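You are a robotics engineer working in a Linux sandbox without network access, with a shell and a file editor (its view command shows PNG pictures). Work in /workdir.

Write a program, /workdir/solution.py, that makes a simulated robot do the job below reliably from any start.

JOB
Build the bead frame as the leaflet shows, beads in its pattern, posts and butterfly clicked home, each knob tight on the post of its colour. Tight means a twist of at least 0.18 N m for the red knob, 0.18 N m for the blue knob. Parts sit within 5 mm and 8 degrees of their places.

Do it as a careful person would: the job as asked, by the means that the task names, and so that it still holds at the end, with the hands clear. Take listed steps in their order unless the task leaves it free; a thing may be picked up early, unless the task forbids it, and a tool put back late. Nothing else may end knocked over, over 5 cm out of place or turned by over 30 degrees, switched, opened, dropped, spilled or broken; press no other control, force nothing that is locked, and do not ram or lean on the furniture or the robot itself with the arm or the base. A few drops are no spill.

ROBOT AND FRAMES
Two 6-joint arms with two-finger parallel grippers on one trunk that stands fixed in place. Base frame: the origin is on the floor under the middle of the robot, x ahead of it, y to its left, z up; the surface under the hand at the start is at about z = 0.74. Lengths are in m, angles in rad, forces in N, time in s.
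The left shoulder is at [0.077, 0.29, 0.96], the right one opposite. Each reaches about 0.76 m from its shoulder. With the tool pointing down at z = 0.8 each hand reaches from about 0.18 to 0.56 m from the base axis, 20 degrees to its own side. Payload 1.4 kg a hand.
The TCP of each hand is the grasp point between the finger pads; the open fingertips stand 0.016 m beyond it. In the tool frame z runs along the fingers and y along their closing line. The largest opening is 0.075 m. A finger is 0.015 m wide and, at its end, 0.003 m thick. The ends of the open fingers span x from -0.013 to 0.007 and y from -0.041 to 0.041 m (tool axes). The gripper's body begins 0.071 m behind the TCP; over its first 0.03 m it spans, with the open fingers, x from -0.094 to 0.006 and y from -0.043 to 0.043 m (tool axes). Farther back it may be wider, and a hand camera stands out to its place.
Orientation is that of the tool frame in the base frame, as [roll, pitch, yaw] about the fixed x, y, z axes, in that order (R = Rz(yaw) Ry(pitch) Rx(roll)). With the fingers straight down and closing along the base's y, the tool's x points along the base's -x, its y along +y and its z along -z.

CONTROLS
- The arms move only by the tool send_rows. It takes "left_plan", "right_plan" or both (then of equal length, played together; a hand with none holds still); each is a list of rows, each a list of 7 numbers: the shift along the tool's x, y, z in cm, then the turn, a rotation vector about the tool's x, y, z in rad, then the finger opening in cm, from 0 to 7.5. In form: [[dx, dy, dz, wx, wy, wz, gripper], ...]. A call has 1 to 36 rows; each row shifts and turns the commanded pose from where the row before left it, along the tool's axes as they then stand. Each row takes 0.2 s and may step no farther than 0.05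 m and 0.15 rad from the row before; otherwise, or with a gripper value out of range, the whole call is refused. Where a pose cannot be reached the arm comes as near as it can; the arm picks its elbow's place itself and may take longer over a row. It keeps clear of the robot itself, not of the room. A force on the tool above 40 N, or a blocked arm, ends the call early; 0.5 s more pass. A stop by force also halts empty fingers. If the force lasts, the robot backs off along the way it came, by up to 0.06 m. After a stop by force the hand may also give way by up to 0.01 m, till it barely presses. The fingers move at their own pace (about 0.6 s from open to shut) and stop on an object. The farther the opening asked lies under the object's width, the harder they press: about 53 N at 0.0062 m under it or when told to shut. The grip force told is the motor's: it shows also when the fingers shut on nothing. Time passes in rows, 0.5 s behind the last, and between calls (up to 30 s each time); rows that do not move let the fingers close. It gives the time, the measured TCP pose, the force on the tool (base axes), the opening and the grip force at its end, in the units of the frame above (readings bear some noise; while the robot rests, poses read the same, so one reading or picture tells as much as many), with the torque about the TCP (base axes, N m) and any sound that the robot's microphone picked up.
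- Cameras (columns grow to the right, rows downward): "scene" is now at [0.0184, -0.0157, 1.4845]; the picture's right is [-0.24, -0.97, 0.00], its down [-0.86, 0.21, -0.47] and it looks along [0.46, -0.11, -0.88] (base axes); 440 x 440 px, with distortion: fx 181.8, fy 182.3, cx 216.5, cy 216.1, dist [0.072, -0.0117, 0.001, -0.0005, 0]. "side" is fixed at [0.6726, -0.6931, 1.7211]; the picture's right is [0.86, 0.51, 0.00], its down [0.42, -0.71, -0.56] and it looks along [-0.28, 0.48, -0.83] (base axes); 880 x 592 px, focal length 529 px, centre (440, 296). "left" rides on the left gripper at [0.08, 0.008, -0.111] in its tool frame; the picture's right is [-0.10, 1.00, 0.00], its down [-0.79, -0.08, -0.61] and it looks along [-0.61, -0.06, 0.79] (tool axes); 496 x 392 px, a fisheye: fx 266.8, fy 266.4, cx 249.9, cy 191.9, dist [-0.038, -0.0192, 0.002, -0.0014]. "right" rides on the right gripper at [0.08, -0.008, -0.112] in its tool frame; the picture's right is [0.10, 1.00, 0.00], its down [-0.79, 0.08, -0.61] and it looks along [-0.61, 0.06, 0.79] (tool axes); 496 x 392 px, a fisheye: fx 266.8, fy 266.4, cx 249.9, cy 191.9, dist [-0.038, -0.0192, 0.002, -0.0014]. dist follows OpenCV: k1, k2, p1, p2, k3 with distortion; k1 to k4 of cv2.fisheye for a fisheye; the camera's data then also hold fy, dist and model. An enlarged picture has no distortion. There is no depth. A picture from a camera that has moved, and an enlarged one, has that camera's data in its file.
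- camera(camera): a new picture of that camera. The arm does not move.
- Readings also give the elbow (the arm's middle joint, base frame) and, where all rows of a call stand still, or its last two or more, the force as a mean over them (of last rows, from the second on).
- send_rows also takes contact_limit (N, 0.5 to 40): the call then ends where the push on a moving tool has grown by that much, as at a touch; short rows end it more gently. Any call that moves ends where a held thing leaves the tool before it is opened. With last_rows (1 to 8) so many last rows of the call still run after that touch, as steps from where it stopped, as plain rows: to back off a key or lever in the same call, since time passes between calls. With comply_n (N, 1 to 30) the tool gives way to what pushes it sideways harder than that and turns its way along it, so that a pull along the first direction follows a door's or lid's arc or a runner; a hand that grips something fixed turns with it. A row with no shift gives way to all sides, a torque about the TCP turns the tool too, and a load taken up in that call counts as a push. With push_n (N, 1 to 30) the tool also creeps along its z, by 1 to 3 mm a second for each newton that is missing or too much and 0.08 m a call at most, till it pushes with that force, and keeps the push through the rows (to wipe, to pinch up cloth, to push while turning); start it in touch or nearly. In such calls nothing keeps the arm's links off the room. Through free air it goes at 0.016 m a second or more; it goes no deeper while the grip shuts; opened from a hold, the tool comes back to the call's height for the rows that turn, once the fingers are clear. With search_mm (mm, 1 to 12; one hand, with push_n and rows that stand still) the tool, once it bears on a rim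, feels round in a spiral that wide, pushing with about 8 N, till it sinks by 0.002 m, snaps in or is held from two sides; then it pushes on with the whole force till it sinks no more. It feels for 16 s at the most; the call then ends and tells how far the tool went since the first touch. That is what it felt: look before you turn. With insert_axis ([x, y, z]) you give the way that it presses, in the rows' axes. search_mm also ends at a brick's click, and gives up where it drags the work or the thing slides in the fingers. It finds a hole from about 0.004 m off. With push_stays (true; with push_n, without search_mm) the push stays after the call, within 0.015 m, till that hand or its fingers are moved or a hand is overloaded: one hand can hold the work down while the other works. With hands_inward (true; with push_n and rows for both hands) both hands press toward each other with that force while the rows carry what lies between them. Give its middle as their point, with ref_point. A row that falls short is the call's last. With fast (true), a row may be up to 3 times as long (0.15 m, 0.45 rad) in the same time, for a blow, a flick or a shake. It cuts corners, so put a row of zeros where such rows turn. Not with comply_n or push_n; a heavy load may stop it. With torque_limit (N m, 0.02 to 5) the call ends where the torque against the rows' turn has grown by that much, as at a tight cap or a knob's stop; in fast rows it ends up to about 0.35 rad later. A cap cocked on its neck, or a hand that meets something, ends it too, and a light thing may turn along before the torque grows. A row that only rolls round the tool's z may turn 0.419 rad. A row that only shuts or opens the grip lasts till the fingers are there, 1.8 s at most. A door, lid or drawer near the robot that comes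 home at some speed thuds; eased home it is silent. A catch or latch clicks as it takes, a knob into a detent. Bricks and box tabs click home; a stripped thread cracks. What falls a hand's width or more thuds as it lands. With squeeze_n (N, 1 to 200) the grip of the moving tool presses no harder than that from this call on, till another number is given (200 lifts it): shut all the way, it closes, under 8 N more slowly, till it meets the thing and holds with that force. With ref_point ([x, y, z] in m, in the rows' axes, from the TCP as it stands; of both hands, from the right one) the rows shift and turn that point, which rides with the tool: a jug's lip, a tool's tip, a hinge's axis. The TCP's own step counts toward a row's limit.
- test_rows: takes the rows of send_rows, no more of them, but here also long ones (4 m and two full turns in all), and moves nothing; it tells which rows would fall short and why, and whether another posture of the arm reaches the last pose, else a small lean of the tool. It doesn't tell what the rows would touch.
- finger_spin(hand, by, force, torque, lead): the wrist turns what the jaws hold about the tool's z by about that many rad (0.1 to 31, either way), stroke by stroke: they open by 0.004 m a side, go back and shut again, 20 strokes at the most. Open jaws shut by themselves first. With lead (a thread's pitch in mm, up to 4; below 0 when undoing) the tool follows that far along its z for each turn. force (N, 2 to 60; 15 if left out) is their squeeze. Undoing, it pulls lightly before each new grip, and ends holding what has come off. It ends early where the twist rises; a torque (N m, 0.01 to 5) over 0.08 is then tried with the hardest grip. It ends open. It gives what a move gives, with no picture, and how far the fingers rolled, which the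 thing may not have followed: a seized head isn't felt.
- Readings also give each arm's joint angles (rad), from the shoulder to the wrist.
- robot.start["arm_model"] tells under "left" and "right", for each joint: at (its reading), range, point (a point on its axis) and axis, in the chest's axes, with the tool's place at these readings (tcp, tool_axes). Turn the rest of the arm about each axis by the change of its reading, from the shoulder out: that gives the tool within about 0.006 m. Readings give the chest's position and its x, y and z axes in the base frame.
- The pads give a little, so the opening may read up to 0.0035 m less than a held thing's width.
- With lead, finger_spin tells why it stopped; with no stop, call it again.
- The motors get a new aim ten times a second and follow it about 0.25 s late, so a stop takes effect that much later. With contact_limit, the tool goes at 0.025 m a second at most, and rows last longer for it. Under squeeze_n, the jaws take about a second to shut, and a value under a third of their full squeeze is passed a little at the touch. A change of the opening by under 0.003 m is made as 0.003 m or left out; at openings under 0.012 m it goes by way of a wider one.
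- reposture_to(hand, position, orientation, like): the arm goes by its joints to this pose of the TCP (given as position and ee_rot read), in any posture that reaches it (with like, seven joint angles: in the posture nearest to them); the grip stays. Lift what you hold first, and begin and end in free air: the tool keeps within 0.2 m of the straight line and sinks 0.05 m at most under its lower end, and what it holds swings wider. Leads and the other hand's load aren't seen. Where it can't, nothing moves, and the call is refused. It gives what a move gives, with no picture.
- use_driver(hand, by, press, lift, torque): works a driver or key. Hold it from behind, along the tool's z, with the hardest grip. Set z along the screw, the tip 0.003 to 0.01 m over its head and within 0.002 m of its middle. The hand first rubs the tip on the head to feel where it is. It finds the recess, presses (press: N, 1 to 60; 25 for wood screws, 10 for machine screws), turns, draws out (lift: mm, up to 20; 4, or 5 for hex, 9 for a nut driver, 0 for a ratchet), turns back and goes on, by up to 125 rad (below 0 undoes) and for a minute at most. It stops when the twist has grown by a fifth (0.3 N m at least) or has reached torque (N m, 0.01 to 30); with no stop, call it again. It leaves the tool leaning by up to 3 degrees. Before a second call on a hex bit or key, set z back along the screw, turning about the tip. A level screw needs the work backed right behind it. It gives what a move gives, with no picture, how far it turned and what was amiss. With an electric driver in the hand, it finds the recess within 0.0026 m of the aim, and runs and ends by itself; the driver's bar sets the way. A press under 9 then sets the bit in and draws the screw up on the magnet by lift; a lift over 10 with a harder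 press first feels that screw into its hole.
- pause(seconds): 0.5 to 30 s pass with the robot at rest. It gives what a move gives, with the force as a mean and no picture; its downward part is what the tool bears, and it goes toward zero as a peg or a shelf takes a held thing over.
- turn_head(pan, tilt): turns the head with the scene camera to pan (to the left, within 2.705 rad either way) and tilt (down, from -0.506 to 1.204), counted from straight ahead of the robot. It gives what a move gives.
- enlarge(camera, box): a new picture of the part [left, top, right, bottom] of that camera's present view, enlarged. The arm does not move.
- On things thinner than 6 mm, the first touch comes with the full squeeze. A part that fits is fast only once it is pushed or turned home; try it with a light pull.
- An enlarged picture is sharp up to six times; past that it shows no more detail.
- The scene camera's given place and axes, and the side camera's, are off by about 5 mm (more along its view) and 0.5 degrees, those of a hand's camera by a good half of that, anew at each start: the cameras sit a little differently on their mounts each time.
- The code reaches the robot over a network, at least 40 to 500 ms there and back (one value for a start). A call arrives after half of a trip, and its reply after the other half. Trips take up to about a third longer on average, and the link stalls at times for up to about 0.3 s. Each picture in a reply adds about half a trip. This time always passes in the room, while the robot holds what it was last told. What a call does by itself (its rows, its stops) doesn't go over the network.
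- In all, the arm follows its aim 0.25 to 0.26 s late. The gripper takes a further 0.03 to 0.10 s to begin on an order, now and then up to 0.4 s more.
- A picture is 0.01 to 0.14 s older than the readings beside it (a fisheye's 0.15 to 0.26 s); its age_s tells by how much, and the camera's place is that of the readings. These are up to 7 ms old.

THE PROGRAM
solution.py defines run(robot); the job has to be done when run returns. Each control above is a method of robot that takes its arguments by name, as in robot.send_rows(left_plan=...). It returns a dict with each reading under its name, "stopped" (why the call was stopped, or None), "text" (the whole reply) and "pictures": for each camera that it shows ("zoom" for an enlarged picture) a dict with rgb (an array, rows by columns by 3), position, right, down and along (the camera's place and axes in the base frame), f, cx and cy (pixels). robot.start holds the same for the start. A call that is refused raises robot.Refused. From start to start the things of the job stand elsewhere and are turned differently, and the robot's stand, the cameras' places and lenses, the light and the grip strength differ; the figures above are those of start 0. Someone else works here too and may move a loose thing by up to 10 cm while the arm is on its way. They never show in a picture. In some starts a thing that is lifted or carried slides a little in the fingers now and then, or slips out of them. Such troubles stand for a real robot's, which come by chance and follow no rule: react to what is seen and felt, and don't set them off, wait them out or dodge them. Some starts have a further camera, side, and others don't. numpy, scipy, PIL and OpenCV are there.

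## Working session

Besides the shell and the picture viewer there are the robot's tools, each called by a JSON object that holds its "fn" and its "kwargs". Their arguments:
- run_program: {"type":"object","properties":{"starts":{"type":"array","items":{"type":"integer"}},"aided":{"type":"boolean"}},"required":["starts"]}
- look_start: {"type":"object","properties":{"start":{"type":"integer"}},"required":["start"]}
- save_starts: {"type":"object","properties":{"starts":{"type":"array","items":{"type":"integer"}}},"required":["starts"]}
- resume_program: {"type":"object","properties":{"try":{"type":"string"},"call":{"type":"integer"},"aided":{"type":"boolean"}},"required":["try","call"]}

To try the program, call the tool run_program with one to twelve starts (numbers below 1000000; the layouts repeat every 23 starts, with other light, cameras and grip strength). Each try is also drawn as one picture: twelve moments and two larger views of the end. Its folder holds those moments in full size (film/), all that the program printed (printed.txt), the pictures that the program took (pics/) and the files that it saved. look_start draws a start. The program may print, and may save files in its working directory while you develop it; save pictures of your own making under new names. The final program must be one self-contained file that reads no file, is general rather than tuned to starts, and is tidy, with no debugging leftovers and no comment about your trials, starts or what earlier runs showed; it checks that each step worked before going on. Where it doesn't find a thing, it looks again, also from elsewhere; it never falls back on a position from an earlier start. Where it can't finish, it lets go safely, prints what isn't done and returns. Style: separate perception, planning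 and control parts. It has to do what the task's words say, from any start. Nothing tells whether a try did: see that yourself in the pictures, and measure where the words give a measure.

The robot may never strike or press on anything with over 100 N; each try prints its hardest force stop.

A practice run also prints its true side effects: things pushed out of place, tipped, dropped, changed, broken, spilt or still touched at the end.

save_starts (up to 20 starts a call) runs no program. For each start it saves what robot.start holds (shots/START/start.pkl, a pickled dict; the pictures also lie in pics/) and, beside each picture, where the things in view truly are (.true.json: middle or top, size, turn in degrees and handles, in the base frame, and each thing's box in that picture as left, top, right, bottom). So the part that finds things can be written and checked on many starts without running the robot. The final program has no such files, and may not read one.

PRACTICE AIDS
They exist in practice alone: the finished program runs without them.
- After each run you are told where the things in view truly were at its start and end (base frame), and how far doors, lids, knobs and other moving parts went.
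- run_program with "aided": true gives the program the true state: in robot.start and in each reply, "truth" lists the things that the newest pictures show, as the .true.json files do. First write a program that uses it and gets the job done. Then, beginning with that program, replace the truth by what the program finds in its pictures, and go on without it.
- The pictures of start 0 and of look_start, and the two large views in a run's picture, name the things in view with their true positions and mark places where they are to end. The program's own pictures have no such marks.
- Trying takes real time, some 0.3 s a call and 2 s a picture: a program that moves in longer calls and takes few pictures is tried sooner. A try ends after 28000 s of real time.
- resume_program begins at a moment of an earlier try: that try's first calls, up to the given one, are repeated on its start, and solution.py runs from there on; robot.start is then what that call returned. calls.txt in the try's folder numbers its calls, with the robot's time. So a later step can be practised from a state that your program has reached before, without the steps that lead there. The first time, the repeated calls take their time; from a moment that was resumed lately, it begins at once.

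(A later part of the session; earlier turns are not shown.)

```bash
cd /workdir && cat src/g_control.py src/h_workshop.py
```

```text
# ======================================================================================
# Control: the arms and the cameras.
# ======================================================================================

class Trouble(Exception):
    """A step went wrong in a way that a new look may mend."""


def read_pose(reply, hand):
    return frame(reply[hand + "_position"], Rotation.from_euler("xyz", reply[hand + "_ee_rot"]).as_matrix())


class Arm:
    """One arm. Its methods take true poses; the commands are given in terms of the readings."""

    def __init__(self, robot, hand):
        self.robot, self.hand, self.load = robot, hand, None
        self.note(robot.start)
        self.model = ArmModel(hand, inverse(self.reading) @ given_pose(robot.start["pictures"][hand]))
        self.opening, self.snaps = WIDEST, 0
        self.start_afresh()

    def start_afresh(self):
        """Takes the command to be where the arm is, without trim for friction or bracing for a push."""
        self.command, self.trim, self.bracing = self.reading, np.zeros(6), np.eye(4)

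    def note(self, reply):
        self.reading, self.width = read_pose(reply, self.hand), reply[self.hand + "_width"]
        if self.load:
            self.load.thing.pose = self.pose @ self.load.pose

    @property
    def joints(self):
        return self.model.true_joints(solve_joints(self.hand, self.reading))

    @property
    def pose(self):
        return self.model.tool(self.joints)

    @property
    def parked(self):
        return np.abs(self.joints - PARKED).max() < 0.15

    @property
    def downward(self):
        """The direction in the readings that truly leads straight down."""
        high, low = self.model.reading(self.model.solve(np.array([self.pose, raised(self.pose, -0.005)])))
        return unit(low[:3, 3] - high[:3, 3])

    def rows_through(self, commands):
        steps = [inverse(a) @ b for a, b in zip(commands, commands[1:])]
        return {self.hand + "_plan": [[float(v) for v in (*step[:3, 3] * 100, *rotation_vector(step[:3, :3]), self.opening * 100)]
                                      for step in steps]}

    def finish(self, reply, options):
        """Takes in a reply; where the robot went its own way, later rows start from where it is."""
        self.note(reply)
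        self.snaps += "snap" in reply["text"]
        if "push_n" in options:
            self.command = frame(self.downward * (self.command[2, 3] - self.reading[2, 3])) @ self.command
            self.trim[2] = 0
        if reply["stopped"] or "search_mm" in options or gap(self.reading, self.command)[0] > 0.04:
            self.start_afresh()
        if self.load and self.opening == 0 and self.width < self.load.width - 0.008:
            raise Trouble(f"the {self.load.thing.kind} has slipped out of the {self.hand} hand")

    def send(self, commands, **options):
        for first in range(0, len(commands), 36):
            part = [self.command, *commands[first:first + 36]]
            reply = self.robot.send_rows(**self.rows_through(part), **options)
            self.command = part[-1]
            self.finish(reply, options)
            if reply["stopped"]:
                break
        return reply

    def commands_along(self, route):
        """A command for each row of a move through postures, slowing down at each of them."""
        commands = []
        for a, b in zip(route, route[1:]):
            fine = np.linspace(0, 1, 40)
            tools = forward(self.hand, a + (b - a) * fine[:, None])[0]
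            turns = np.linalg.norm(rotation_vector(np.swapaxes(tools[:-1, :3, :3], 1, 2) @ tools[1:, :3, :3]), axis=1)
            rows = np.maximum(np.linalg.norm(np.diff(tools[:, :3, 3], axis=0), axis=1) / 0.04, turns / 0.125)
            rows = np.r_[0, np.cumsum(np.maximum(rows, np.abs(b - a).max() / 39 / 0.2))] + 1e-9 * fine
            count = int(rows[-1] + 2.2)
            speeds = np.minimum(1, np.minimum(np.arange(count), np.arange(count)[::-1]) * 0.5 + 0.4)
            shares = np.interp(np.cumsum(speeds) / speeds.sum() * rows[-1], rows, fine)
            commands += list(self.model.reading(a + (b - a) * shares[:, None]))
        return commands

    def follow(self, route):
        self.start_afresh()
        reply = self.send(self.commands_along(route))
        if reply["stopped"] or gap(self.pose, self.model.tool(route[-1]))[0] > 0.04:
            raise Trouble(f"the {self.hand} arm was held up on its way")

    def glide(self, *poses, step=0.014, swing=0.08, **options):
        """Moves in straight lines through the poses."""
        commands, last = [], self.command
        for pose in poses:
            joints = self.model.solve(pose)
            if self.model.slack(joints) < -0.12:
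                raise Trouble(f"a pose is out of the {self.hand} arm's reach")
            command = nudged(self.model.reading(joints), self.trim)
            distance, angle = gap(command, last)
            commands += list(between(last, command, int(max(distance / step, angle / swing)) + 1))
            last = command
        return self.send(commands, **options)

    def creep(self, *poses):
        """Moves through poses one call at a time, making up for friction and load from what the readings show."""
        for pose in poses:
            self.glide(pose)
            limit = np.repeat((0.03, 0.08), 3)
            miss = difference(pose, self.pose)
            self.trim = np.clip(self.trim + miss * np.where(np.abs(miss) > 0.1 * limit, 0.9, 0.6), -limit, limit)

    def fingers(self, opening):
        self.opening = opening
        return self.send([self.command])

    def pushing(self, force):
        """The options for a push straight down with this force."""
        return {"push_n": force, "insert_axis": [float(v) for v in self.downward @ (self.command @ self.bracing)[:3, :3]]}

    def press(self, force, search=None, rows=5):
        """Pushes straight down, feeling round for a hole if search (mm) is given."""
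        return self.send([self.command] * rows, **self.pushing(force), **({"search_mm": search} if search else {}))

    def brace(self, force):
        """Winds each soft joint up by as much as it gives under this downward push, so that the push stays straight."""
        joints = solve_joints(self.hand, self.reading)
        wound = forward(self.hand, joints - force * joint_effects(self.hand, joints)[:, 2] / STIFFNESS)[0]
        before, self.bracing = self.bracing, inverse(self.reading) @ wound
        rows = self.rows_through([before, *between(before, self.bracing, 3 + int(gap(before, self.bracing)[0] / 0.015))])
        self.finish(self.robot.send_rows(**rows), {})


class Load:
    """A thing in a hand: its pose in the tool frame, and its width between the pads."""

    def __init__(self, thing, pose, width):
        self.thing, self.pose, self.width, self.failures = thing, pose, width, 0


class Cameras:
    def __init__(self, robot, arms):
        self.robot, self.arms = robot, arms
        self.lenses = {name: robot.start["pictures"][name] for name in GREY_PATCH}
        self.gains = {name: white_balance(name, picture) for name, picture in self.lenses.items()}
        self.calibration = Calibration({hand: arm.model for hand, arm in arms.items()})
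        self.head = given_pose(self.lenses["scene"])

    def turn_head(self, pan, tilt):
        self.robot.turn_head(pan=pan, tilt=tilt)
        self.head = given_pose(self.robot.camera(camera="scene")["pictures"]["scene"])

    def pose(self, name):
        reading = self.head if name == "scene" else solve_joints(name, self.arms[name].reading)
        return self.calibration.camera_pose(name, reading)

    def blinds(self, name):
        """The robot's own bodies that may hide things from this camera."""
        if name in self.arms:
            return [(self.arms[name].pose, solid) for solid in gripper_solids(self.arms[name].width)]
        return [body for arm in self.arms.values() if not arm.parked for body in arm_bodies(arm.model, arm.joints, arm.width)]

    def close_ups(self, name, bodies, others, most=4):
        """Sharp views that together show most of the visible outline of the bodies."""
        lens, arm, blinds = self.lenses[name], self.arms.get(name), self.blinds(name)
        points = outline(blank_view(self.pose(name), blinds), bodies, others + blinds)[0]
        pixels = lens_pixels(lens, apply(inverse(self.pose(name)), points))
        left = ((pixels > 5) & (pixels < np.array(lens["rgb"].shape[1::-1]) - 5)).all(1)
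        tiles, views = np.abs(pixels[:, None] - pixels).max(2) < (75 if arm else 40), []
        while len(views) < most and left.sum() > 8 and (tiles & left).sum(1).max() > 8:
            tile = tiles[np.argmax((tiles & left).sum(1))] & left
            views.append(self.look(name, points[tile], 0.006))
            left &= ~tile
        return views

    def look(self, name, points, pad=0.0):
        """An enlarged view of the points, with pad metres to spare around them."""
        lens, local = self.lenses[name], apply(inverse(self.pose(name)), points)
        size = np.array(lens["rgb"].shape[1::-1])
        pixels = np.clip(lens_pixels(lens, local), 0, size)
        half = np.ptp(pixels, axis=0).max() / 2 + pad * lens["f"] / np.linalg.norm(local, axis=1).mean()
        half = int(np.clip(half, size.max() / 12 + 1, size.min() / 2))
        middle = np.clip((pixels.min(0) + pixels.max(0)) / 2, half, size - half).astype(int)
        for _ in range(3):
            picture = self.robot.enlarge(camera=name, box=[int(v) for v in (*middle - half, *middle + half)])["pictures"]["zoom"]
            reading = given_pose(picture)
            if name == "scene":
                break
            arm = self.arms[name]
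            before, arm.reading = arm.reading, reading @ inverse(arm.model.given_mount)
            reading = solve_joints(name, arm.reading)
            if gap(before, arm.reading)[0] < 0.0005:
                break
        view = View(picture["rgb"] * self.gains[name], picture["f"], (picture["cx"] - 0.5, picture["cy"] - 0.5),
                    self.calibration.camera_pose(name, reading), self.blinds(name))
        view.reading = reading
        return view
# ======================================================================================
# The workshop: the looks and moves that every step is made of.
# ======================================================================================

ASTRAY = 0.02                            # a thing found farther than this from where it was seen needs a new plan


def box_corners(low, high):
    return np.array(list(itertools.product(*zip(low, high))), float)


def corners_of(thing):
    return apply(thing.pose, np.vstack([solid.bounds for solid in thing.shape.solids]))


def stray(shape, a, b):
    """How far the shape's farthest point moves from one pose to the other."""
    return np.linalg.norm(apply(a, shape.corners) - apply(b, shape.corners), axis=1).max()


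def nearest_twin(thing, pose):
    """The turn that leaves the thing looking the same and brings it nearest to the pose."""
    twins = thing.shape.twins
    if thing.shape.order > 4:
        twins = twins[::thing.shape.order]
        rest = inverse(thing.pose)[None] @ pose
        twins = np.array([twin @ turn(Z * heading(inverse(twin) @ rest[0])) for twin in twins])
    return min(twins, key=lambda twin: gap(thing.pose @ twin, pose)[1])


class Workshop:
    """Knows what is where on the table, and handles single things."""

    def __init__(self, robot):
        self.robot = robot
        self.arms = {hand: Arm(robot, hand) for hand in SIDES}
        self.models = {hand: arm.model for hand, arm in self.arms.items()}
        self.cameras = Cameras(robot, self.arms)
        self.things, self.table, self.base, self.pattern = [], None, None, None
        self.margin = 0.035

    def others(self, *things):
        return [thing for thing in self.things if thing not in things]

    def loose(self, kind):
        return [thing for thing in self.things if thing.kind == kind and thing.seat is None]

    def room(self, arm, margin=None):
        things = self.others(arm.load.thing) if arm.load else self.things
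        load = arm.load and (arm.load.thing, arm.load.pose)
        return Room(arm.model, things, max(arm.width, arm.opening), load, margin or self.margin)

    # ---- moving ----

    def go(self, arm, joints):
        """Moves to a posture by a roomy way; failing that, it first edges out of where it is, then takes a narrow way."""
        route = self.room(arm).path(arm.joints, joints)
        if route is None and self.back_away(arm, 0.0, self.margin):
            route = self.room(arm).path(arm.joints, joints)
        for margin in (0.012, 0.005):
            route = self.room(arm, margin).path(arm.joints, joints) if route is None else route
        if route is None:
            raise Trouble(f"there is no clear way for the {arm.hand} arm")
        arm.follow(route)

    def travel(self, arm, joints):
        """Moves one arm through the open, with the other out of its way."""
        for other in self.arms.values():
            if other is not arm:
                self.park(other)
        self.go(arm, joints)

    def park(self, arm):
        """Takes the arm out of the head's view; a load stays over the table."""
        if arm.load:
            self.go(arm, WAITING)
        elif not arm.parked:
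            self.go(arm, PARKED)

    def set_fingers(self, arm, opening):
        """Opens or shuts empty fingers, at a place where nothing is in their way."""
        rooms = [Room(arm.model, self.things, width) for width in np.linspace(arm.width, opening, 5)]
        if min(room.clearance(arm.joints[None])[0] for room in rooms) < 0.007:
            self.travel(arm, WAITING)
        arm.fingers(opening)

    def back_away(self, arm, least=0.01, roomy=ROOMY):
        way = self.room(arm).way_out(arm.pose, least, roomy)
        if way is not None:
            arm.glide(way)
        return way is not None

    # ---- looking ----

    def view_from_above(self):
        for arm in self.arms.values():
            self.park(arm)
        tiles = [box_corners((x, y, TABLE), (x + 0.42, y + 0.42, TABLE)) for x in (0.1, 0.5) for y in (-1.0, -0.6, -0.2, 0.2)]
        return top_view([self.cameras.look("scene", tile, 0.01) for tile in tiles])

    def read_leaflet(self):
        tiles = [box_corners((0.6, y, TABLE), (0.8, y + 0.6, TABLE + 0.3)) for y in (-0.75, -0.2)]
        axes = LOOKING_DOWN @ turn(X * 50 * DEG)[:3, :3]
        pose, _ = find_leaflet(stitch([self.cameras.look("scene", tile) for tile in tiles], axes, 600, (450, 220), (850, 420)))
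        halves = [apply(pose @ SHEET_POSE, box_corners((0, y, 0), (0, y + SHEET[0] / 2, SHEET[1]))) for y in (-SHEET[0] / 2, 0)]
        views = [self.cameras.look("scene", half, 0.02) for half in halves]
        return read_pattern(stitch(views, axes, 1000, (750, 350), (1400, 700)), pose)

    def survey(self):
        """Reads the leaflet, and finds the table and what lies on it."""
        for arm in self.arms.values():
            if not arm.parked:
                arm.follow(np.array([arm.joints, np.r_[arm.joints[0], PARKED[1:]], PARKED]))
        for pan, tilt in ((0.0, 0.85), (0.25, 0.7), (-0.3, 0.7), HEAD):
            self.cameras.turn_head(pan, tilt)
            self.pattern, pose = self.read_leaflet()
            if self.pattern:
                break
        self.cameras.turn_head(*HEAD)
        top = self.view_from_above()
        self.table = find_table(top)
        self.things = find_kit(top, [Thing("leaflet", level(pose))], self.table)
        if not self.pattern or not self.loose("base"):
            raise Trouble("the leaflet's pattern or the base is not to be made out")
        self.base = self.loose("base")[0]

    def look_again(self):
        """Finds the frame anew, and the loose things that have left their places."""
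        top = self.view_from_above()
        held = [arm.load.thing for arm in self.arms.values() if arm.load]
        built = [thing for thing in self.things if thing.seat is not None]
        kept = [thing for thing in self.others(self.base, *built)
                if thing.kind == "leaflet" or thing in held or still_there(top, thing, self.others(thing))]
        if self.base not in held:
            pose = find_frame(top, self.frame_solids(built), self.base.pose, kept, self.table)
            if pose is None:
                raise Trouble("the frame is not to be found")
            self.set_base(pose)
        self.things = find_kit(top, kept + [self.base] + built, self.table, fallen=True)

    def calibrate(self, count):
        """Shows the base to all cameras, to learn how the arms and the cameras truly stand."""
        base, calibration = self.base, self.cameras.calibration
        calibration.new_place(base.pose)
        others = bodies_of(self.others(base))
        for arm in self.arms.values():
            self.park(arm)
        view = self.cameras.look("scene", corners_of(base), 0.02)
        fit = fit_outline([view], base.shape.solids, base.pose, spread(base.pose, [0.01] * 3, [0.03] * 3), others)
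        if fit.support < 0.4:
            raise Trouble("the base is not where it was seen")
        calibration.add("scene", view, fit)
        for arm in self.arms.values():
            todo = lookouts(self.room(arm), apply(base.pose, base.shape.skin[::25]), self.others(base), count)
            while todo:
                joints = todo.pop(int(np.argmin([np.abs(joints - arm.joints).max() for joints in todo])))
                if self.room(arm).path(arm.joints, joints) is None:
                    continue
                self.travel(arm, joints)
                view = self.cameras.look(arm.hand, corners_of(base), 0.04)
                doubt = spread(base.pose, [0.012] * 3, [0.05] * 3, pivot=view.eye)
                start = rough_match(view, base.shape.solids, base.pose, doubt, others)
                fit = fit_outline([view], base.shape.solids, base.pose, doubt, others, 16.0, start)
                if fit.support > 0.5:
                    calibration.add(arm.hand, view, fit)
                    base.pose = calibration.solve()

    def measure(self, name, solids, pose, others, doubts, turns=(0,), also=()):
        """Fits solids to a new view, within the first of the doubts that will do, and then to close-ups if it is coarse.

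        also holds views from other cameras that count as well.
        """
        corners = apply(pose, np.vstack([solid.bounds for solid in solids]))
        view, best = self.cameras.look(name, corners, 0.014), None
        for doubt in doubts:
            fit = locate([view, *also], solids, pose, doubt, others, turns)
            if best is None or fit.merit > best[0].merit + 0.06:
                best = fit, doubt
            if best[0].merit > 0.85:
                break
        fit, doubt = best
        if fit.support < 0.5 or fit.seen < 15:
            return None
        if view.focal < 1.8 * self.cameras.lenses[name]["f"]:
            return self.refine(name, solids, pose, others, doubt, fit.pose, fit.pose, also)
        return fit.pose

    def refine(self, name, solids, pose, others, doubt, start, otherwise=None, also=()):
        views = self.cameras.close_ups(name, [(start, solid) for solid in solids], others)
        fit = views and fit_outline([*views, *also], solids, pose, doubt, others, 8.0, start)
        return fit.pose if fit and fit.support > 0.55 else otherwise

    def examine(self, name, thing, *doubts, also=()):
        """The thing's pose in a new view of the place where it should be, or None."""
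        turns = np.array([0, 1, -1]) * 15 * DEG if "knob" in thing.kind else (0,)
        pose = self.measure(name, thing.shape.details, thing.pose, bodies_of(self.others(thing)), doubts, turns, also)
        return None if pose is None else pose @ nearest_twin(Thing(thing.kind, pose), thing.pose)

    def find_again(self, arm, thing):
        """Measures a resting thing with the hand's camera; false if it is not seen about where it was."""
        tilt = 0.05 if thing.kind in STAND_DEPTH else 0.01
        pose = self.examine(arm.hand, thing, spread(thing.pose, (0.003, 0.003, 0.002), (0.006, 0.006, 0.06), pivot=thing.centre),
                            spread(thing.pose, (0.007, 0.007, 0.003), (tilt, tilt, 0.2), pivot=thing.centre))
        if pose is not None:
            thing.pose = pose
        return pose is not None

    def viewpoints(self, arm, thing, count=2):
        """Pauses where the arm is, and then at further places from which its camera sees the thing."""
        if not arm.parked:
            yield
        points = apply(thing.pose, thing.shape.skin[::len(thing.shape.skin) // 40 + 1])
        for joints in lookouts(self.room(arm), points, self.others(thing), count, 0.3):
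            if self.room(arm).path(arm.joints, joints) is not None:
                self.travel(arm, joints)
                yield

    def check_load(self, arm, least=0.0, also=()):
        """Measures how the load sits between the fingers; a change of less than least is put down to a poor view."""
        load, tool = arm.load, arm.pose
        pose = self.examine(arm.hand, load.thing, *(
            spread(load.thing.pose, (slide, 0.001, 0.7 * slide), (0.008, 10 * slide, 0.008), tool[:3, :3], tool[:3, 3])
            for slide in (0.002, 0.006, 0.015)), also=also)
        if pose is not None and stray(load.thing.shape, pose, load.thing.pose) >= least:
            load.thing.pose, load.pose = pose, inverse(arm.pose) @ pose
        return pose is not None

    def head_views(self, thing):
        """A view of the thing from the head, set right by the frame that it also shows; none if that is hidden."""
        view = self.cameras.look("scene", np.vstack([corners_of(thing), corners_of(self.base)]), 0.01)
        doubt = spread(self.base.pose, [0.003] * 3, [0.003] * 3)
        fit = fit_outline([view], self.base.shape.solids, self.base.pose, doubt, bodies_of(self.others(self.base)))
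        log('  head view', mm(difference(fit.pose, self.base.pose)), round(fit.support, 2), fit.seen)
        view.pose = self.base.pose @ inverse(fit.pose) @ view.pose
        return [view] if fit.support > 0.6 and fit.seen > 60 else []

    def watch_load(self, arm):
        """Measures with the head's camera where a long load is, at the height that the arm gives it."""
        load = arm.load
        pose = self.examine("scene", load.thing, spread(load.thing.pose, (0.003, 0.003, 0.0005), (0.003, 0.003, 0.02)))
        if pose is not None:
            load.thing.pose, load.pose = pose, inverse(arm.pose) @ pose
        return pose is not None

    def set_base(self, pose):
        self.base.pose = pose
        for thing in self.things:
            if thing.seat is not None:
                thing.pose = pose @ thing.seat

    def frame_solids(self, parts):
        return self.base.shape.solids + [Solid(apply(thing.seat, solid.corners), solid.colour)
                                         for thing in parts for solid in thing.shape.details]

    def check_frame(self, name, just_seen=False):
        """Measures the base, with the posts and the rail if they are on it."""
        firm = [thing for thing in self.things if thing.seat is not None and thing.kind.endswith(("post", "rail"))]
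        solids = self.frame_solids(firm)
        others, guess = bodies_of(self.others(self.base, *firm)), level(self.base.pose)
        doubt = spread(guess, (0.004, 0.004, 0.002), (0.006, 0.006, 0.015))
        pose = self.refine(name, solids, guess, others, doubt, self.base.pose) if just_seen else None
        if pose is None:
            pose = self.measure(name, solids, guess, others, [doubt])
        if pose is not None:
            self.set_base(pose)
        return pose is not None

    # ---- handling ----

    def take(self, plan):
        """Comes up to the thing, looking twice whether it is still there, and lifts it."""
        arm, thing, seen = self.arms[plan.hand], plan.thing, plan.thing.centre
        self.set_fingers(arm, opening_for(plan.width))
        room, tool = self.room(arm), thing.pose @ plan.grasp
        stops = [inverse(tool) @ stop for least in (0.065, 0.03) if (stop := room.way_out(tool, least)) is not None]
        if not stops:
            raise Trouble(f"there is no way in to the {thing.kind}")
        self.travel(arm, arm.model.solve(tool @ stops[0]))
        found = self.find_again(arm, thing)
        if found and len(stops) > 1 and np.linalg.norm(thing.centre - seen) < ASTRAY:
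            arm.creep(thing.pose @ plan.grasp @ stops[1])
            found = self.find_again(arm, thing)
        if not found or np.linalg.norm(thing.centre - seen) > ASTRAY:
            thing.failed_grasps.append(plan.grasp)
            raise Trouble(f"the {thing.kind} is not where it was seen")
        tool = thing.pose @ plan.grasp
        arm.creep(*between(tool @ stops[-1], tool, 4))
        arm.fingers(0)
        if abs(arm.width + 0.0015 - plan.width) > 0.005:
            thing.failed_grasps.append(plan.grasp)
            raise Trouble(f"the {arm.hand} hand has missed the {thing.kind}")
        arm.load = Load(thing, inverse(tool) @ thing.pose, plan.width)
        lifted = raised(tool, lift_height(thing))
        arm.glide(*between(tool, lifted, 4))
        if gap(arm.pose, lifted)[0] > 0.008:
            arm.creep(lifted, lifted)
        return arm

    def let_go(self, arm):
        """Opens the fingers a little and backs away."""
        load, arm.load = arm.load, None
        arm.fingers(opening_for(load.width, 0.005))
        self.back_away(arm, 0.03)
        return load.thing

    def put_down(self, arm, pose):
        self.travel(arm, arm.model.solve(raised(pose, 0.028) @ inverse(arm.load.pose)))
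        self.check_load(arm)
        tool = pose @ inverse(arm.load.pose)
        lowest = min(apply(tool, solid.corners)[:, 2].min() for solid in gripper_solids(arm.width) + camera_solids(arm.hand))
        tool = raised(tool, max(-0.002, TABLE + 0.001 - lowest))
        arm.creep(raised(tool, 0.018), raised(tool, 0.010))
        arm.glide(tool, step=0.005)
        thing = self.let_go(arm)
        thing.pose = pose
        if not any(self.find_again(arm, thing) for _ in self.viewpoints(arm, thing, 1)):
            raise Trouble(f"the {thing.kind} has not stayed where it was put")

    def draw_nearer(self, thing, hand, tools):
        """Slides a thing over the table with the fingertips pressed on its top."""
        arm, seen = self.arms[hand], thing.centre
        self.set_fingers(arm, 0)
        self.travel(arm, arm.model.solve(raised(tools[0], 0.03)))
        if not self.find_again(arm, thing) or np.linalg.norm(thing.centre - seen) > ASTRAY:
            raise Trouble(f"the {thing.kind} is not where it was seen")
        tools = frame(thing.centre - seen) @ tools
        arm.creep(*between(arm.pose, raised(tools[0], 0.006), 3))
        arm.press(3, rows=8)
        tools = raised(tools, (arm.pose - tools[0])[2, 3])
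        arm.glide(*tools[1:], step=0.004, **arm.pushing(3))
        arm.glide(raised(tools[-1], 0.03))
        tips = apply(tools[[0, -1]], Z[None] * FINGERTIP)[:, 0]
        thing.pose = shift(*(tips[1] - tips[0])[:2]) @ thing.pose
        if not self.find_again(arm, thing):
            raise Trouble(f"the {thing.kind} has not come along")

    def recover(self):
        """Gets the hands clear after a mishap, and looks at the table anew."""
        for arm in self.arms.values():
            if arm.load and arm.width < arm.load.width - 0.008:
                self.things.remove(arm.load.thing)
                arm.load = None
            if not arm.parked:
                if not arm.load and arm.opening == 0:
                    arm.fingers(opening_for(arm.width, 0.006))
                self.back_away(arm, 0.0)
        self.look_again()
```

```bash
cd /workdir && cat src/i_job.py
```

```text
# ======================================================================================
# The job.
# ======================================================================================

TWIST = 0.36                             # what a knob is tightened to: twice the twist asked for, as its reading is rough


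class Aim:
    """A held part on its way down to its seat. The offset is what touches have taught."""

    def __init__(self, arm, base, step, seat):
        self.arm, self.base, self.step, self.seat, self.offset = arm, base, step, seat, np.zeros(3)

    def tool(self, height):
        """The tool's pose that holds the part so far above its seat."""
        return frame(self.offset + Z * height) @ self.base.pose @ self.seat @ inverse(self.arm.load.pose)

    @property
    def miss(self):
        """From the seat to the part, at the end that goes in."""
        thing = self.arm.load.thing
        foot = thing.shape.centre * (1 - np.sign(self.seat[2, 2]))
        return apply(thing.pose, foot) - apply(self.base.pose @ self.seat, foot) - self.offset

    @property
    def wide(self):
        """The level miss, at the worse end of a long part."""
        turn_miss = difference(self.arm.pose, self.tool(0))[5]
        return np.linalg.norm(self.miss[:2]) + abs(turn_miss) * self.arm.load.thing.shape.corners[:, 0].max()

    @property
    def height(self):
        return self.miss[2]

    def learn(self, excess):
        """The part has touched while it seemed so much too high. Pictures leave most doubt along the line of sight."""
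        sight = unit((self.arm.pose @ self.arm.model.mount)[:3, 3] - apply(self.base.pose @ self.seat, Z * 0))
        self.offset = np.clip(self.offset + sight * excess / max(sight[2], 0.4), -0.008, 0.008)


class Job(Workshop):
    def __init__(self, robot):
        super().__init__(robot)
        self.steps, self.done, self.site = [], 0, None

    @property
    def mishaps(self):
        """Besides troubles and refusals: what a calculation raises when a picture gives it nothing to work on."""
        return Trouble, self.robot.Refused, ValueError, IndexError, np.linalg.LinAlgError, cv2.error

    def persist(self, action, *arguments, tries=6):
        """Does the action, recovering and beginning it again when it runs into trouble."""
        for attempt in range(tries):
            try:
                if attempt and self.base:
                    self.recover()
                return action(*arguments)
            except self.mishaps as trouble:
                log(traceback.format_exc() * (not isinstance(trouble, Trouble)))
                print(f"Trouble: {trouble}.")
        raise Trouble("the same step has failed again and again")

    def do(self):
        self.persist(self.survey, tries=3)
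        self.steps = building_steps(self.pattern)
        self.persist(self.calibrate, 6)
        self.margin = 0.02
        self.persist(self.look_again)
        self.persist(self.set_up_base)
        self.persist(self.calibrate, 3)
        for step in self.steps:
            self.persist(self.build, step)
            self.done += 1

    # ---- getting things ready ----

    def holder(self):
        return next((arm for arm in self.arms.values() if arm.load), None)

    def shift_thing(self, plan):
        if plan is None:
            raise Trouble("a thing that has to be moved is out of reach")
        self.put_down(self.take(plan), plan.end)

    def bring_nearer(self, loose, goal):
        """Moves one of the loose things to a place from which it is easier to bring to the goal."""
        for thing in loose:
            if plan := stopover(self.models, thing, self.others(thing), self.table, goal):
                return self.shift_thing(plan)
        for thing in loose:
            if plan := not in_stand(thing) and drag(self.models, thing, self.others(thing)):
                return self.draw_nearer(thing, *plan)
        raise Trouble(f"no {loose[0].kind} is within reach")

    def empty_hand(self):
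        """Puts what is held on a free place of the table."""
        arm = self.holder()
        if arm:
            load = arm.load
            self.check_load(arm)
            pose = resting_place(self.models, arm.hand, load, self.others(load.thing), self.table)
            if pose is None:
                raise Trouble(f"there is no place to put the {load.thing.kind}")
            self.put_down(arm, pose)

    def can_finish_at(self, site):
        """Whether the last part, which is hard to change the hold on, goes straight to its place, even if the frame turns."""
        step = self.steps[-1]
        return all(Planner(self.models, thing, []).transfer(step.goal(site @ turn(Z * angle)), effort=10)
                   for thing in self.loose(step.kind) for angle in (-0.1, 0.1))

    def set_up_base(self):
        """Clears a place where both hands can work from above, and puts the base there."""
        self.empty_hand()
        for _ in range(4):
            sites = building_sites(self.models, self.base, self.things, self.table)
            if not sites:
                break
            self.site, in_way = next((option for option in sites[:300] if self.can_finish_at(option[0])), sites[0])
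            if not in_way:
                return self.shift_thing(Planner(self.models, self.base, self.others(self.base)).transfer(Goal([self.site], 0.02)))
            for thing in in_way:
                goal = next(step for step in self.steps if step.kind == thing.kind).goal(self.site)
                self.shift_thing(stopover(self.models, thing, self.others(thing), self.table, goal, [Thing("base", self.site)]))
            self.look_again()
        raise Trouble("there is no room to build in")

    def fetch(self, step):
        """Gets a part for the step into a hand that can build it in."""
        goal, arm = step.goal(self.base.pose), self.holder()
        if arm and arm.load.thing.kind == step.kind and arm.load.failures < 3 and self.check_load(arm):
            if self.end_for(arm, goal) is not None:
                return arm
        self.empty_hand()
        for _ in range(4):
            loose = sorted(self.loose(step.kind), key=lambda thing: reaches(self.models, thing.centre).min())
            plans = [plan for thing in loose if (plan := Planner(self.models, thing, self.others(thing)).transfer(goal))]
            if plans:
                return self.take(min(plans, key=lambda plan: plan.cost))
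            if not loose:
                break
            self.bring_nearer(loose, goal)
        raise Trouble(f"no {step.kind} can be brought to its place")

    # ---- aiming ----

    def end_for(self, arm, goal):
        load = arm.load
        return Planner(self.models, load.thing, self.others(load.thing)).best_end(arm.hand, inverse(load.pose), load.width, goal)

    def hover(self, arm, step):
        """Brings the load to above its place, and measures it and the frame."""
        for _ in range(2):
            end = self.end_for(arm, step.goal(self.base.pose))
            if end is None:
                raise Trouble(f"the {step.kind} sits too far askew in the hand")
            aim = Aim(arm, self.base, step, inverse(self.base.pose) @ end)
            self.travel(arm, arm.model.solve(self.showing(aim)))
            if self.size_up(aim) < 0.012:
                break
        return aim

    def showing(self, aim):
        arm, tool = aim.arm, aim.tool(aim.step.depth + HOVER + 0.016)
        if aim.step.kind == "rail":
            return tool
        return showing_pose(self.room(arm), tool, arm.load, self.others(arm.load.thing), self.base.pose[:3, 1],
                            self.cameras.pose("scene"))

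    def size_up(self, aim):
        """Measures the load and the frame, and tells how far the load has moved in the fingers."""
        load, before = aim.arm.load, aim.arm.load.pose
        self.check_load(aim.arm)
        sighted = self.sight(aim)
        if (load.thing.shape.tall or not sighted) and (also := self.head_views(load.thing)):
            self.check_load(aim.arm, also=also)
        elif not sighted:
            raise Trouble("the frame is not where it was seen")
        return stray(load.thing.shape, load.pose, before)

    def sight(self, aim, just_seen=False):
        """Measures the frame under the load. The rail hides it from the hand's camera, so the head's looks at both."""
        if aim.step.kind == "rail":
            return self.check_frame("scene", just_seen) and self.watch_load(aim.arm)
        return self.check_frame(aim.arm.hand, just_seen)

    def align(self, aim):
        """Sinks to just above the first touch, looking and correcting on the way."""
        arm, rise = aim.arm, aim.step.depth + HOVER
        arm.creep(aim.tool(rise + 0.010), aim.tool(rise + 0.006))
        for extra in (0.002, 0.0, -0.001, -0.002):
            self.sight(aim, True)
            if extra == 0 and aim.step.kind != "rail":
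                self.check_load(arm, 0.003)
            log('  miss', mm(np.r_[aim.miss, difference(arm.pose, aim.tool(0))[3:]]))
            if extra <= 0 and aim.wide < (0.0015 if aim.step.slide else 0.0008):
                break
            arm.creep(aim.tool(rise + extra))

    def aim_at_rod(self, aim):
        """A rod leans a little in its hole; this aims a bead at its top."""
        rod = min((thing for thing in self.things if thing.kind == "rod"),
                  key=lambda thing: np.linalg.norm(thing.centre - (self.base.pose @ aim.seat)[:3, 3]))
        foot, top = sorted(apply(rod.pose, np.outer((0, ROD_LENGTH), Z)), key=lambda point: point[2])
        pose = self.examine(aim.arm.hand, rod, spread(rod.pose, [0.0003] * 3, (0.015, 0.015, 0.001), pivot=foot + Z * ROD_DEPTH / 2))
        if pose is not None:
            aim.offset = np.clip(apply(pose @ inverse(rod.pose), top) - top, -0.004, 0.004) * (1, 1, 0)

    # ---- building in ----

    def bear_down(self, aim, height, force=5):
        """Sinks with a light push till the part goes no farther or is at this height."""
        for _ in range(5):
            before = aim.height
            aim.arm.press(force, rows=int(np.clip((before - height) / 0.002, 4, 16)))
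            log('  bear', mm(np.r_[aim.miss, 0, 0, 0]))
            if before - aim.height < 0.001 or aim.height < height + 0.002 and aim.step.slide:
                break

    def draw_out(self, aim):
        aim.arm.glide(raised(aim.arm.pose, max(0.004, aim.step.depth + HOVER + 0.008 - aim.height)), step=0.008)

    def try_again(self, aim):
        """Lifts the load off and measures it anew; what touches have taught holds only if it has not moved."""
        self.draw_out(aim)
        aim.arm.glide(self.showing(aim))
        if self.size_up(aim) > 0.002:
            aim.offset = np.zeros(3)

    def plug_in(self, aim):
        """Sets a part into its hole, or over its stud, as far as a light push takes it."""
        arm, step = aim.arm, aim.step
        inside = step.short + min(0.005, (step.depth - step.short) / 2)
        for attempt in range(4):
            self.align(aim)
            self.bear_down(aim, step.short - 0.002)
            touch = aim.height
            if touch > max(step.depth - 0.006, inside - 0.0008) and (attempt > 1 or not arm.load.thing.shape.tall):
                arm.press(8, 4)
                self.bear_down(aim, step.short - 0.002)
            if step.short + 0.003 < aim.height < step.depth - 0.006:
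                self.bear_down(aim, step.short, 9)
            if aim.height < inside:
                return
            aim.learn(touch - step.depth + 0.0005)
            log('LEARNED', aim.offset * 1000)
            self.try_again(aim)
        raise Trouble(f"the {step.kind} does not go in")

    def thread_on(self, aim):
        """Puts a bead over its rod, and takes it down as far as the hand has room."""
        arm, step, load = aim.arm, aim.step, aim.arm.load
        for _ in range(4):
            self.aim_at_rod(aim)
            self.align(aim)
            self.bear_down(aim, step.depth - 0.016)
            if aim.height > step.depth - 0.010:
                arm.press(6, 6)
                self.bear_down(aim, step.depth - 0.016)
            if aim.height < step.depth - 0.010:
                break
            self.try_again(aim)
        else:
            raise Trouble(f"the {step.kind} does not go over the rod")
        planner = Planner(self.models, load.thing, self.others(load.thing))
        height = planner.descent(arm.hand, inverse(load.pose), load.width, self.base.pose @ aim.seat, step.goal(self.base.pose))[1]
        aim.offset = np.zeros(3)
        arm.glide(aim.tool(min(height, step.depth - 0.02) + 0.002), step=0.005, contact_limit=14)
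        log('  release', mm(np.r_[aim.miss, 0, 0, 0]), height)

    def click_home(self, aim, snaps):
        """Pushes harder and harder till the part is heard to snap in."""
        arm, start = aim.arm, aim.arm.pose
        for force in (9, 13, 17, 21, 25, 30):
            if arm.snaps > snaps or np.linalg.norm(difference(arm.pose, start)[:2]) > 0.008:
                break
            arm.brace(force - 3)
            arm.press(force)
            log('  click', force, mm(np.r_[aim.miss, 0, 0, 0]))
        arm.brace(0)
        arm.press(1)
        if arm.snaps == snaps:
            raise Trouble(f"the {aim.step.kind} has not clicked home")

    def set_in(self, step):
        """Fetches a part and puts it in its place; a knob is left on the start of its thread, still in the fingers."""
        arm = self.fetch(step)
        aim, snaps = self.hover(arm, step), arm.snaps
        try:
            (self.thread_on if step.slide else self.plug_in)(aim)
            if step.kind.endswith(("post", "butterfly")):
                self.click_home(aim, snaps)
        except Trouble:
            arm.load.failures += 1
            if arm.width > arm.load.width - 0.008:
                self.draw_out(aim)
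            raise
        step.part = arm.load.thing
        step.part.seat = raised(aim.seat, step.short * step.kind.endswith("knob"))
        self.set_base(self.base.pose)
        if step.kind.endswith("knob"):
            arm.load = None
        else:
            self.let_go(arm)
        return arm

    def grip_knob(self, arm, knob):
        """Shuts the fingers on a knob on its stud, with the wrist wound back for a stroke."""
        arm.fingers(0.050)
        if np.linalg.norm(arm.pose[:3, 3] - knob.centre) > 0.03:
            tools = about_knob(knob, np.arange(0, 360, 10) * DEG)
            tool = tools[np.argmax(arm.model.slack(arm.model.solve(tools)))]
            self.travel(arm, arm.model.solve(raised(tool, 0.03)))
            self.follow_knob(arm, knob)
            arm.creep(*between(arm.pose, stroke(arm.model, knob, arm.pose, 1)[0], 3))
        arm.glide(*stroke(arm.model, knob, arm.pose, 1)[::2], swing=0.14)
        self.follow_knob(arm, knob)
        arm.creep(stroke(arm.model, knob, arm.pose, 1)[0])
        arm.fingers(0)

    def follow_knob(self, arm, knob):
        """Measures how far down the knob has come, and where it has taken the frame."""
        pose = self.examine(arm.hand, knob, spread(knob.pose, [0.003] * 3, (0.006, 0.006, 0.3), pivot=knob.centre))
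        if pose is None:
            raise Trouble(f"the {knob.kind} is not to be seen on its stud")
        knob.seat = flat(*knob.seat[:2, 3], heading(inverse(self.base.pose) @ pose), pose[2, 3] - self.base.pose[2, 3])
        self.set_base(shift(*(pose - knob.pose)[:2, 3]) @ self.base.pose)

    def tighten(self, arm, tools, drag):
        """Turns through a stroke in small steps; true as soon as the twist has got high enough."""
        twists = [0.0]
        for tool in tools[1:]:
            twists.append(arm.glide(tool, swing=0.14)[arm.hand + "_moment"][2] - drag)
            if np.mean(twists[-2:]) > TWIST:
                break
        log('  twists', np.round(twists, 2))
        return np.mean(twists[-2:]) > TWIST

    def screw_tight(self, arm, step):
        """Turns the knob down in long strokes, and from near its seat on in small steps till it is tight."""
        knob, drags, resists = step.part, [0.08], False
        for number in range(24):
            if number or arm.opening:
                self.grip_knob(arm, knob)
            height, tools = knob.seat[2, 3] - step.seat[2, 3], stroke(arm.model, knob, arm.pose, -1)[::2]
            log('  stroke', round(height * 1000, 2), resists, drags[-1])
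            if height > 0.0035 and not resists:
                push = {"push_n": 3} if height > step.short - 0.002 else {}
                reply = arm.glide(*tools, swing=0.14, torque_limit=0.4, **push)
                drags.append(reply[arm.hand + "_moment"][2])
                resists = bool(reply["stopped"]) or drags[-1] > 0.28
            elif self.tighten(arm, tools, np.clip(np.median(drags), 0.04, 0.15)):
                arm.fingers(0.050)
                self.back_away(arm, 0.03)
                knob.seat = frame(step.seat[:3, 3], knob.seat[:3, :3])
                return
            else:
                resists = False
        raise Trouble(f"the {knob.kind} does not get tight")

    def build(self, step):
        """Does one step of the leaflet, or what is left of it after a mishap."""
        if step is self.steps[0] and not step.part and stray(self.base.shape, self.base.pose, self.site) > 0.03:
            self.set_up_base()
        if step.part and sum(thing.kind == step.kind for thing in self.things) < KIT[step.kind]:
            self.things.append(step.part)
        if step.part in self.things:
            arm = min(self.arms.values(), key=lambda arm: arm.model.reach(step.part.centre))
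        else:
            arm = self.set_in(step)
        try:
            if step.kind.endswith("knob"):
                self.screw_tight(arm, step)
            self.inspect(arm, step)
        except Trouble:
            self.things.remove(step.part)
            raise

    def inspect(self, arm, step):
        """Looks whether the part, now let go, sits in its place."""
        part = step.part
        for _ in self.viewpoints(arm, part, 3):
            if self.check_frame(arm.hand) and self.find_again(arm, part):
                off = part.centre - apply(self.base.pose @ step.seat, part.shape.centre)
                log('RESULT', part.kind, mm(np.r_[off, 0, 0, 0]))
                self.set_base(self.base.pose)
                sight = unit(part.centre - self.cameras.pose(arm.hand)[:3, 3])
                if np.linalg.norm(off - 0.5 * sight * (off @ sight)) < 0.005:
                    return
        raise Trouble(f"the {part.kind} is not in its place")

    def wind_up(self):
        """Leaves the hands empty and clear, and says what is left to do."""
        for action in [self.empty_hand] + [functools.partial(self.park, arm) for arm in self.arms.values()]:
            try:
                action()
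            except self.mishaps as trouble:
                print(f"Trouble: {trouble}.")
        left = [step.kind for step in self.steps[self.done:]] if self.steps else ["everything"]
        print("Not built in: " + ", ".join(left) + "." if left else "The bead frame is built.")


def run(robot):
    job = Job(robot)
    try:
        job.do()
    except Trouble as trouble:
        print(f"Giving up: {trouble}.")
    job.wind_up()
```

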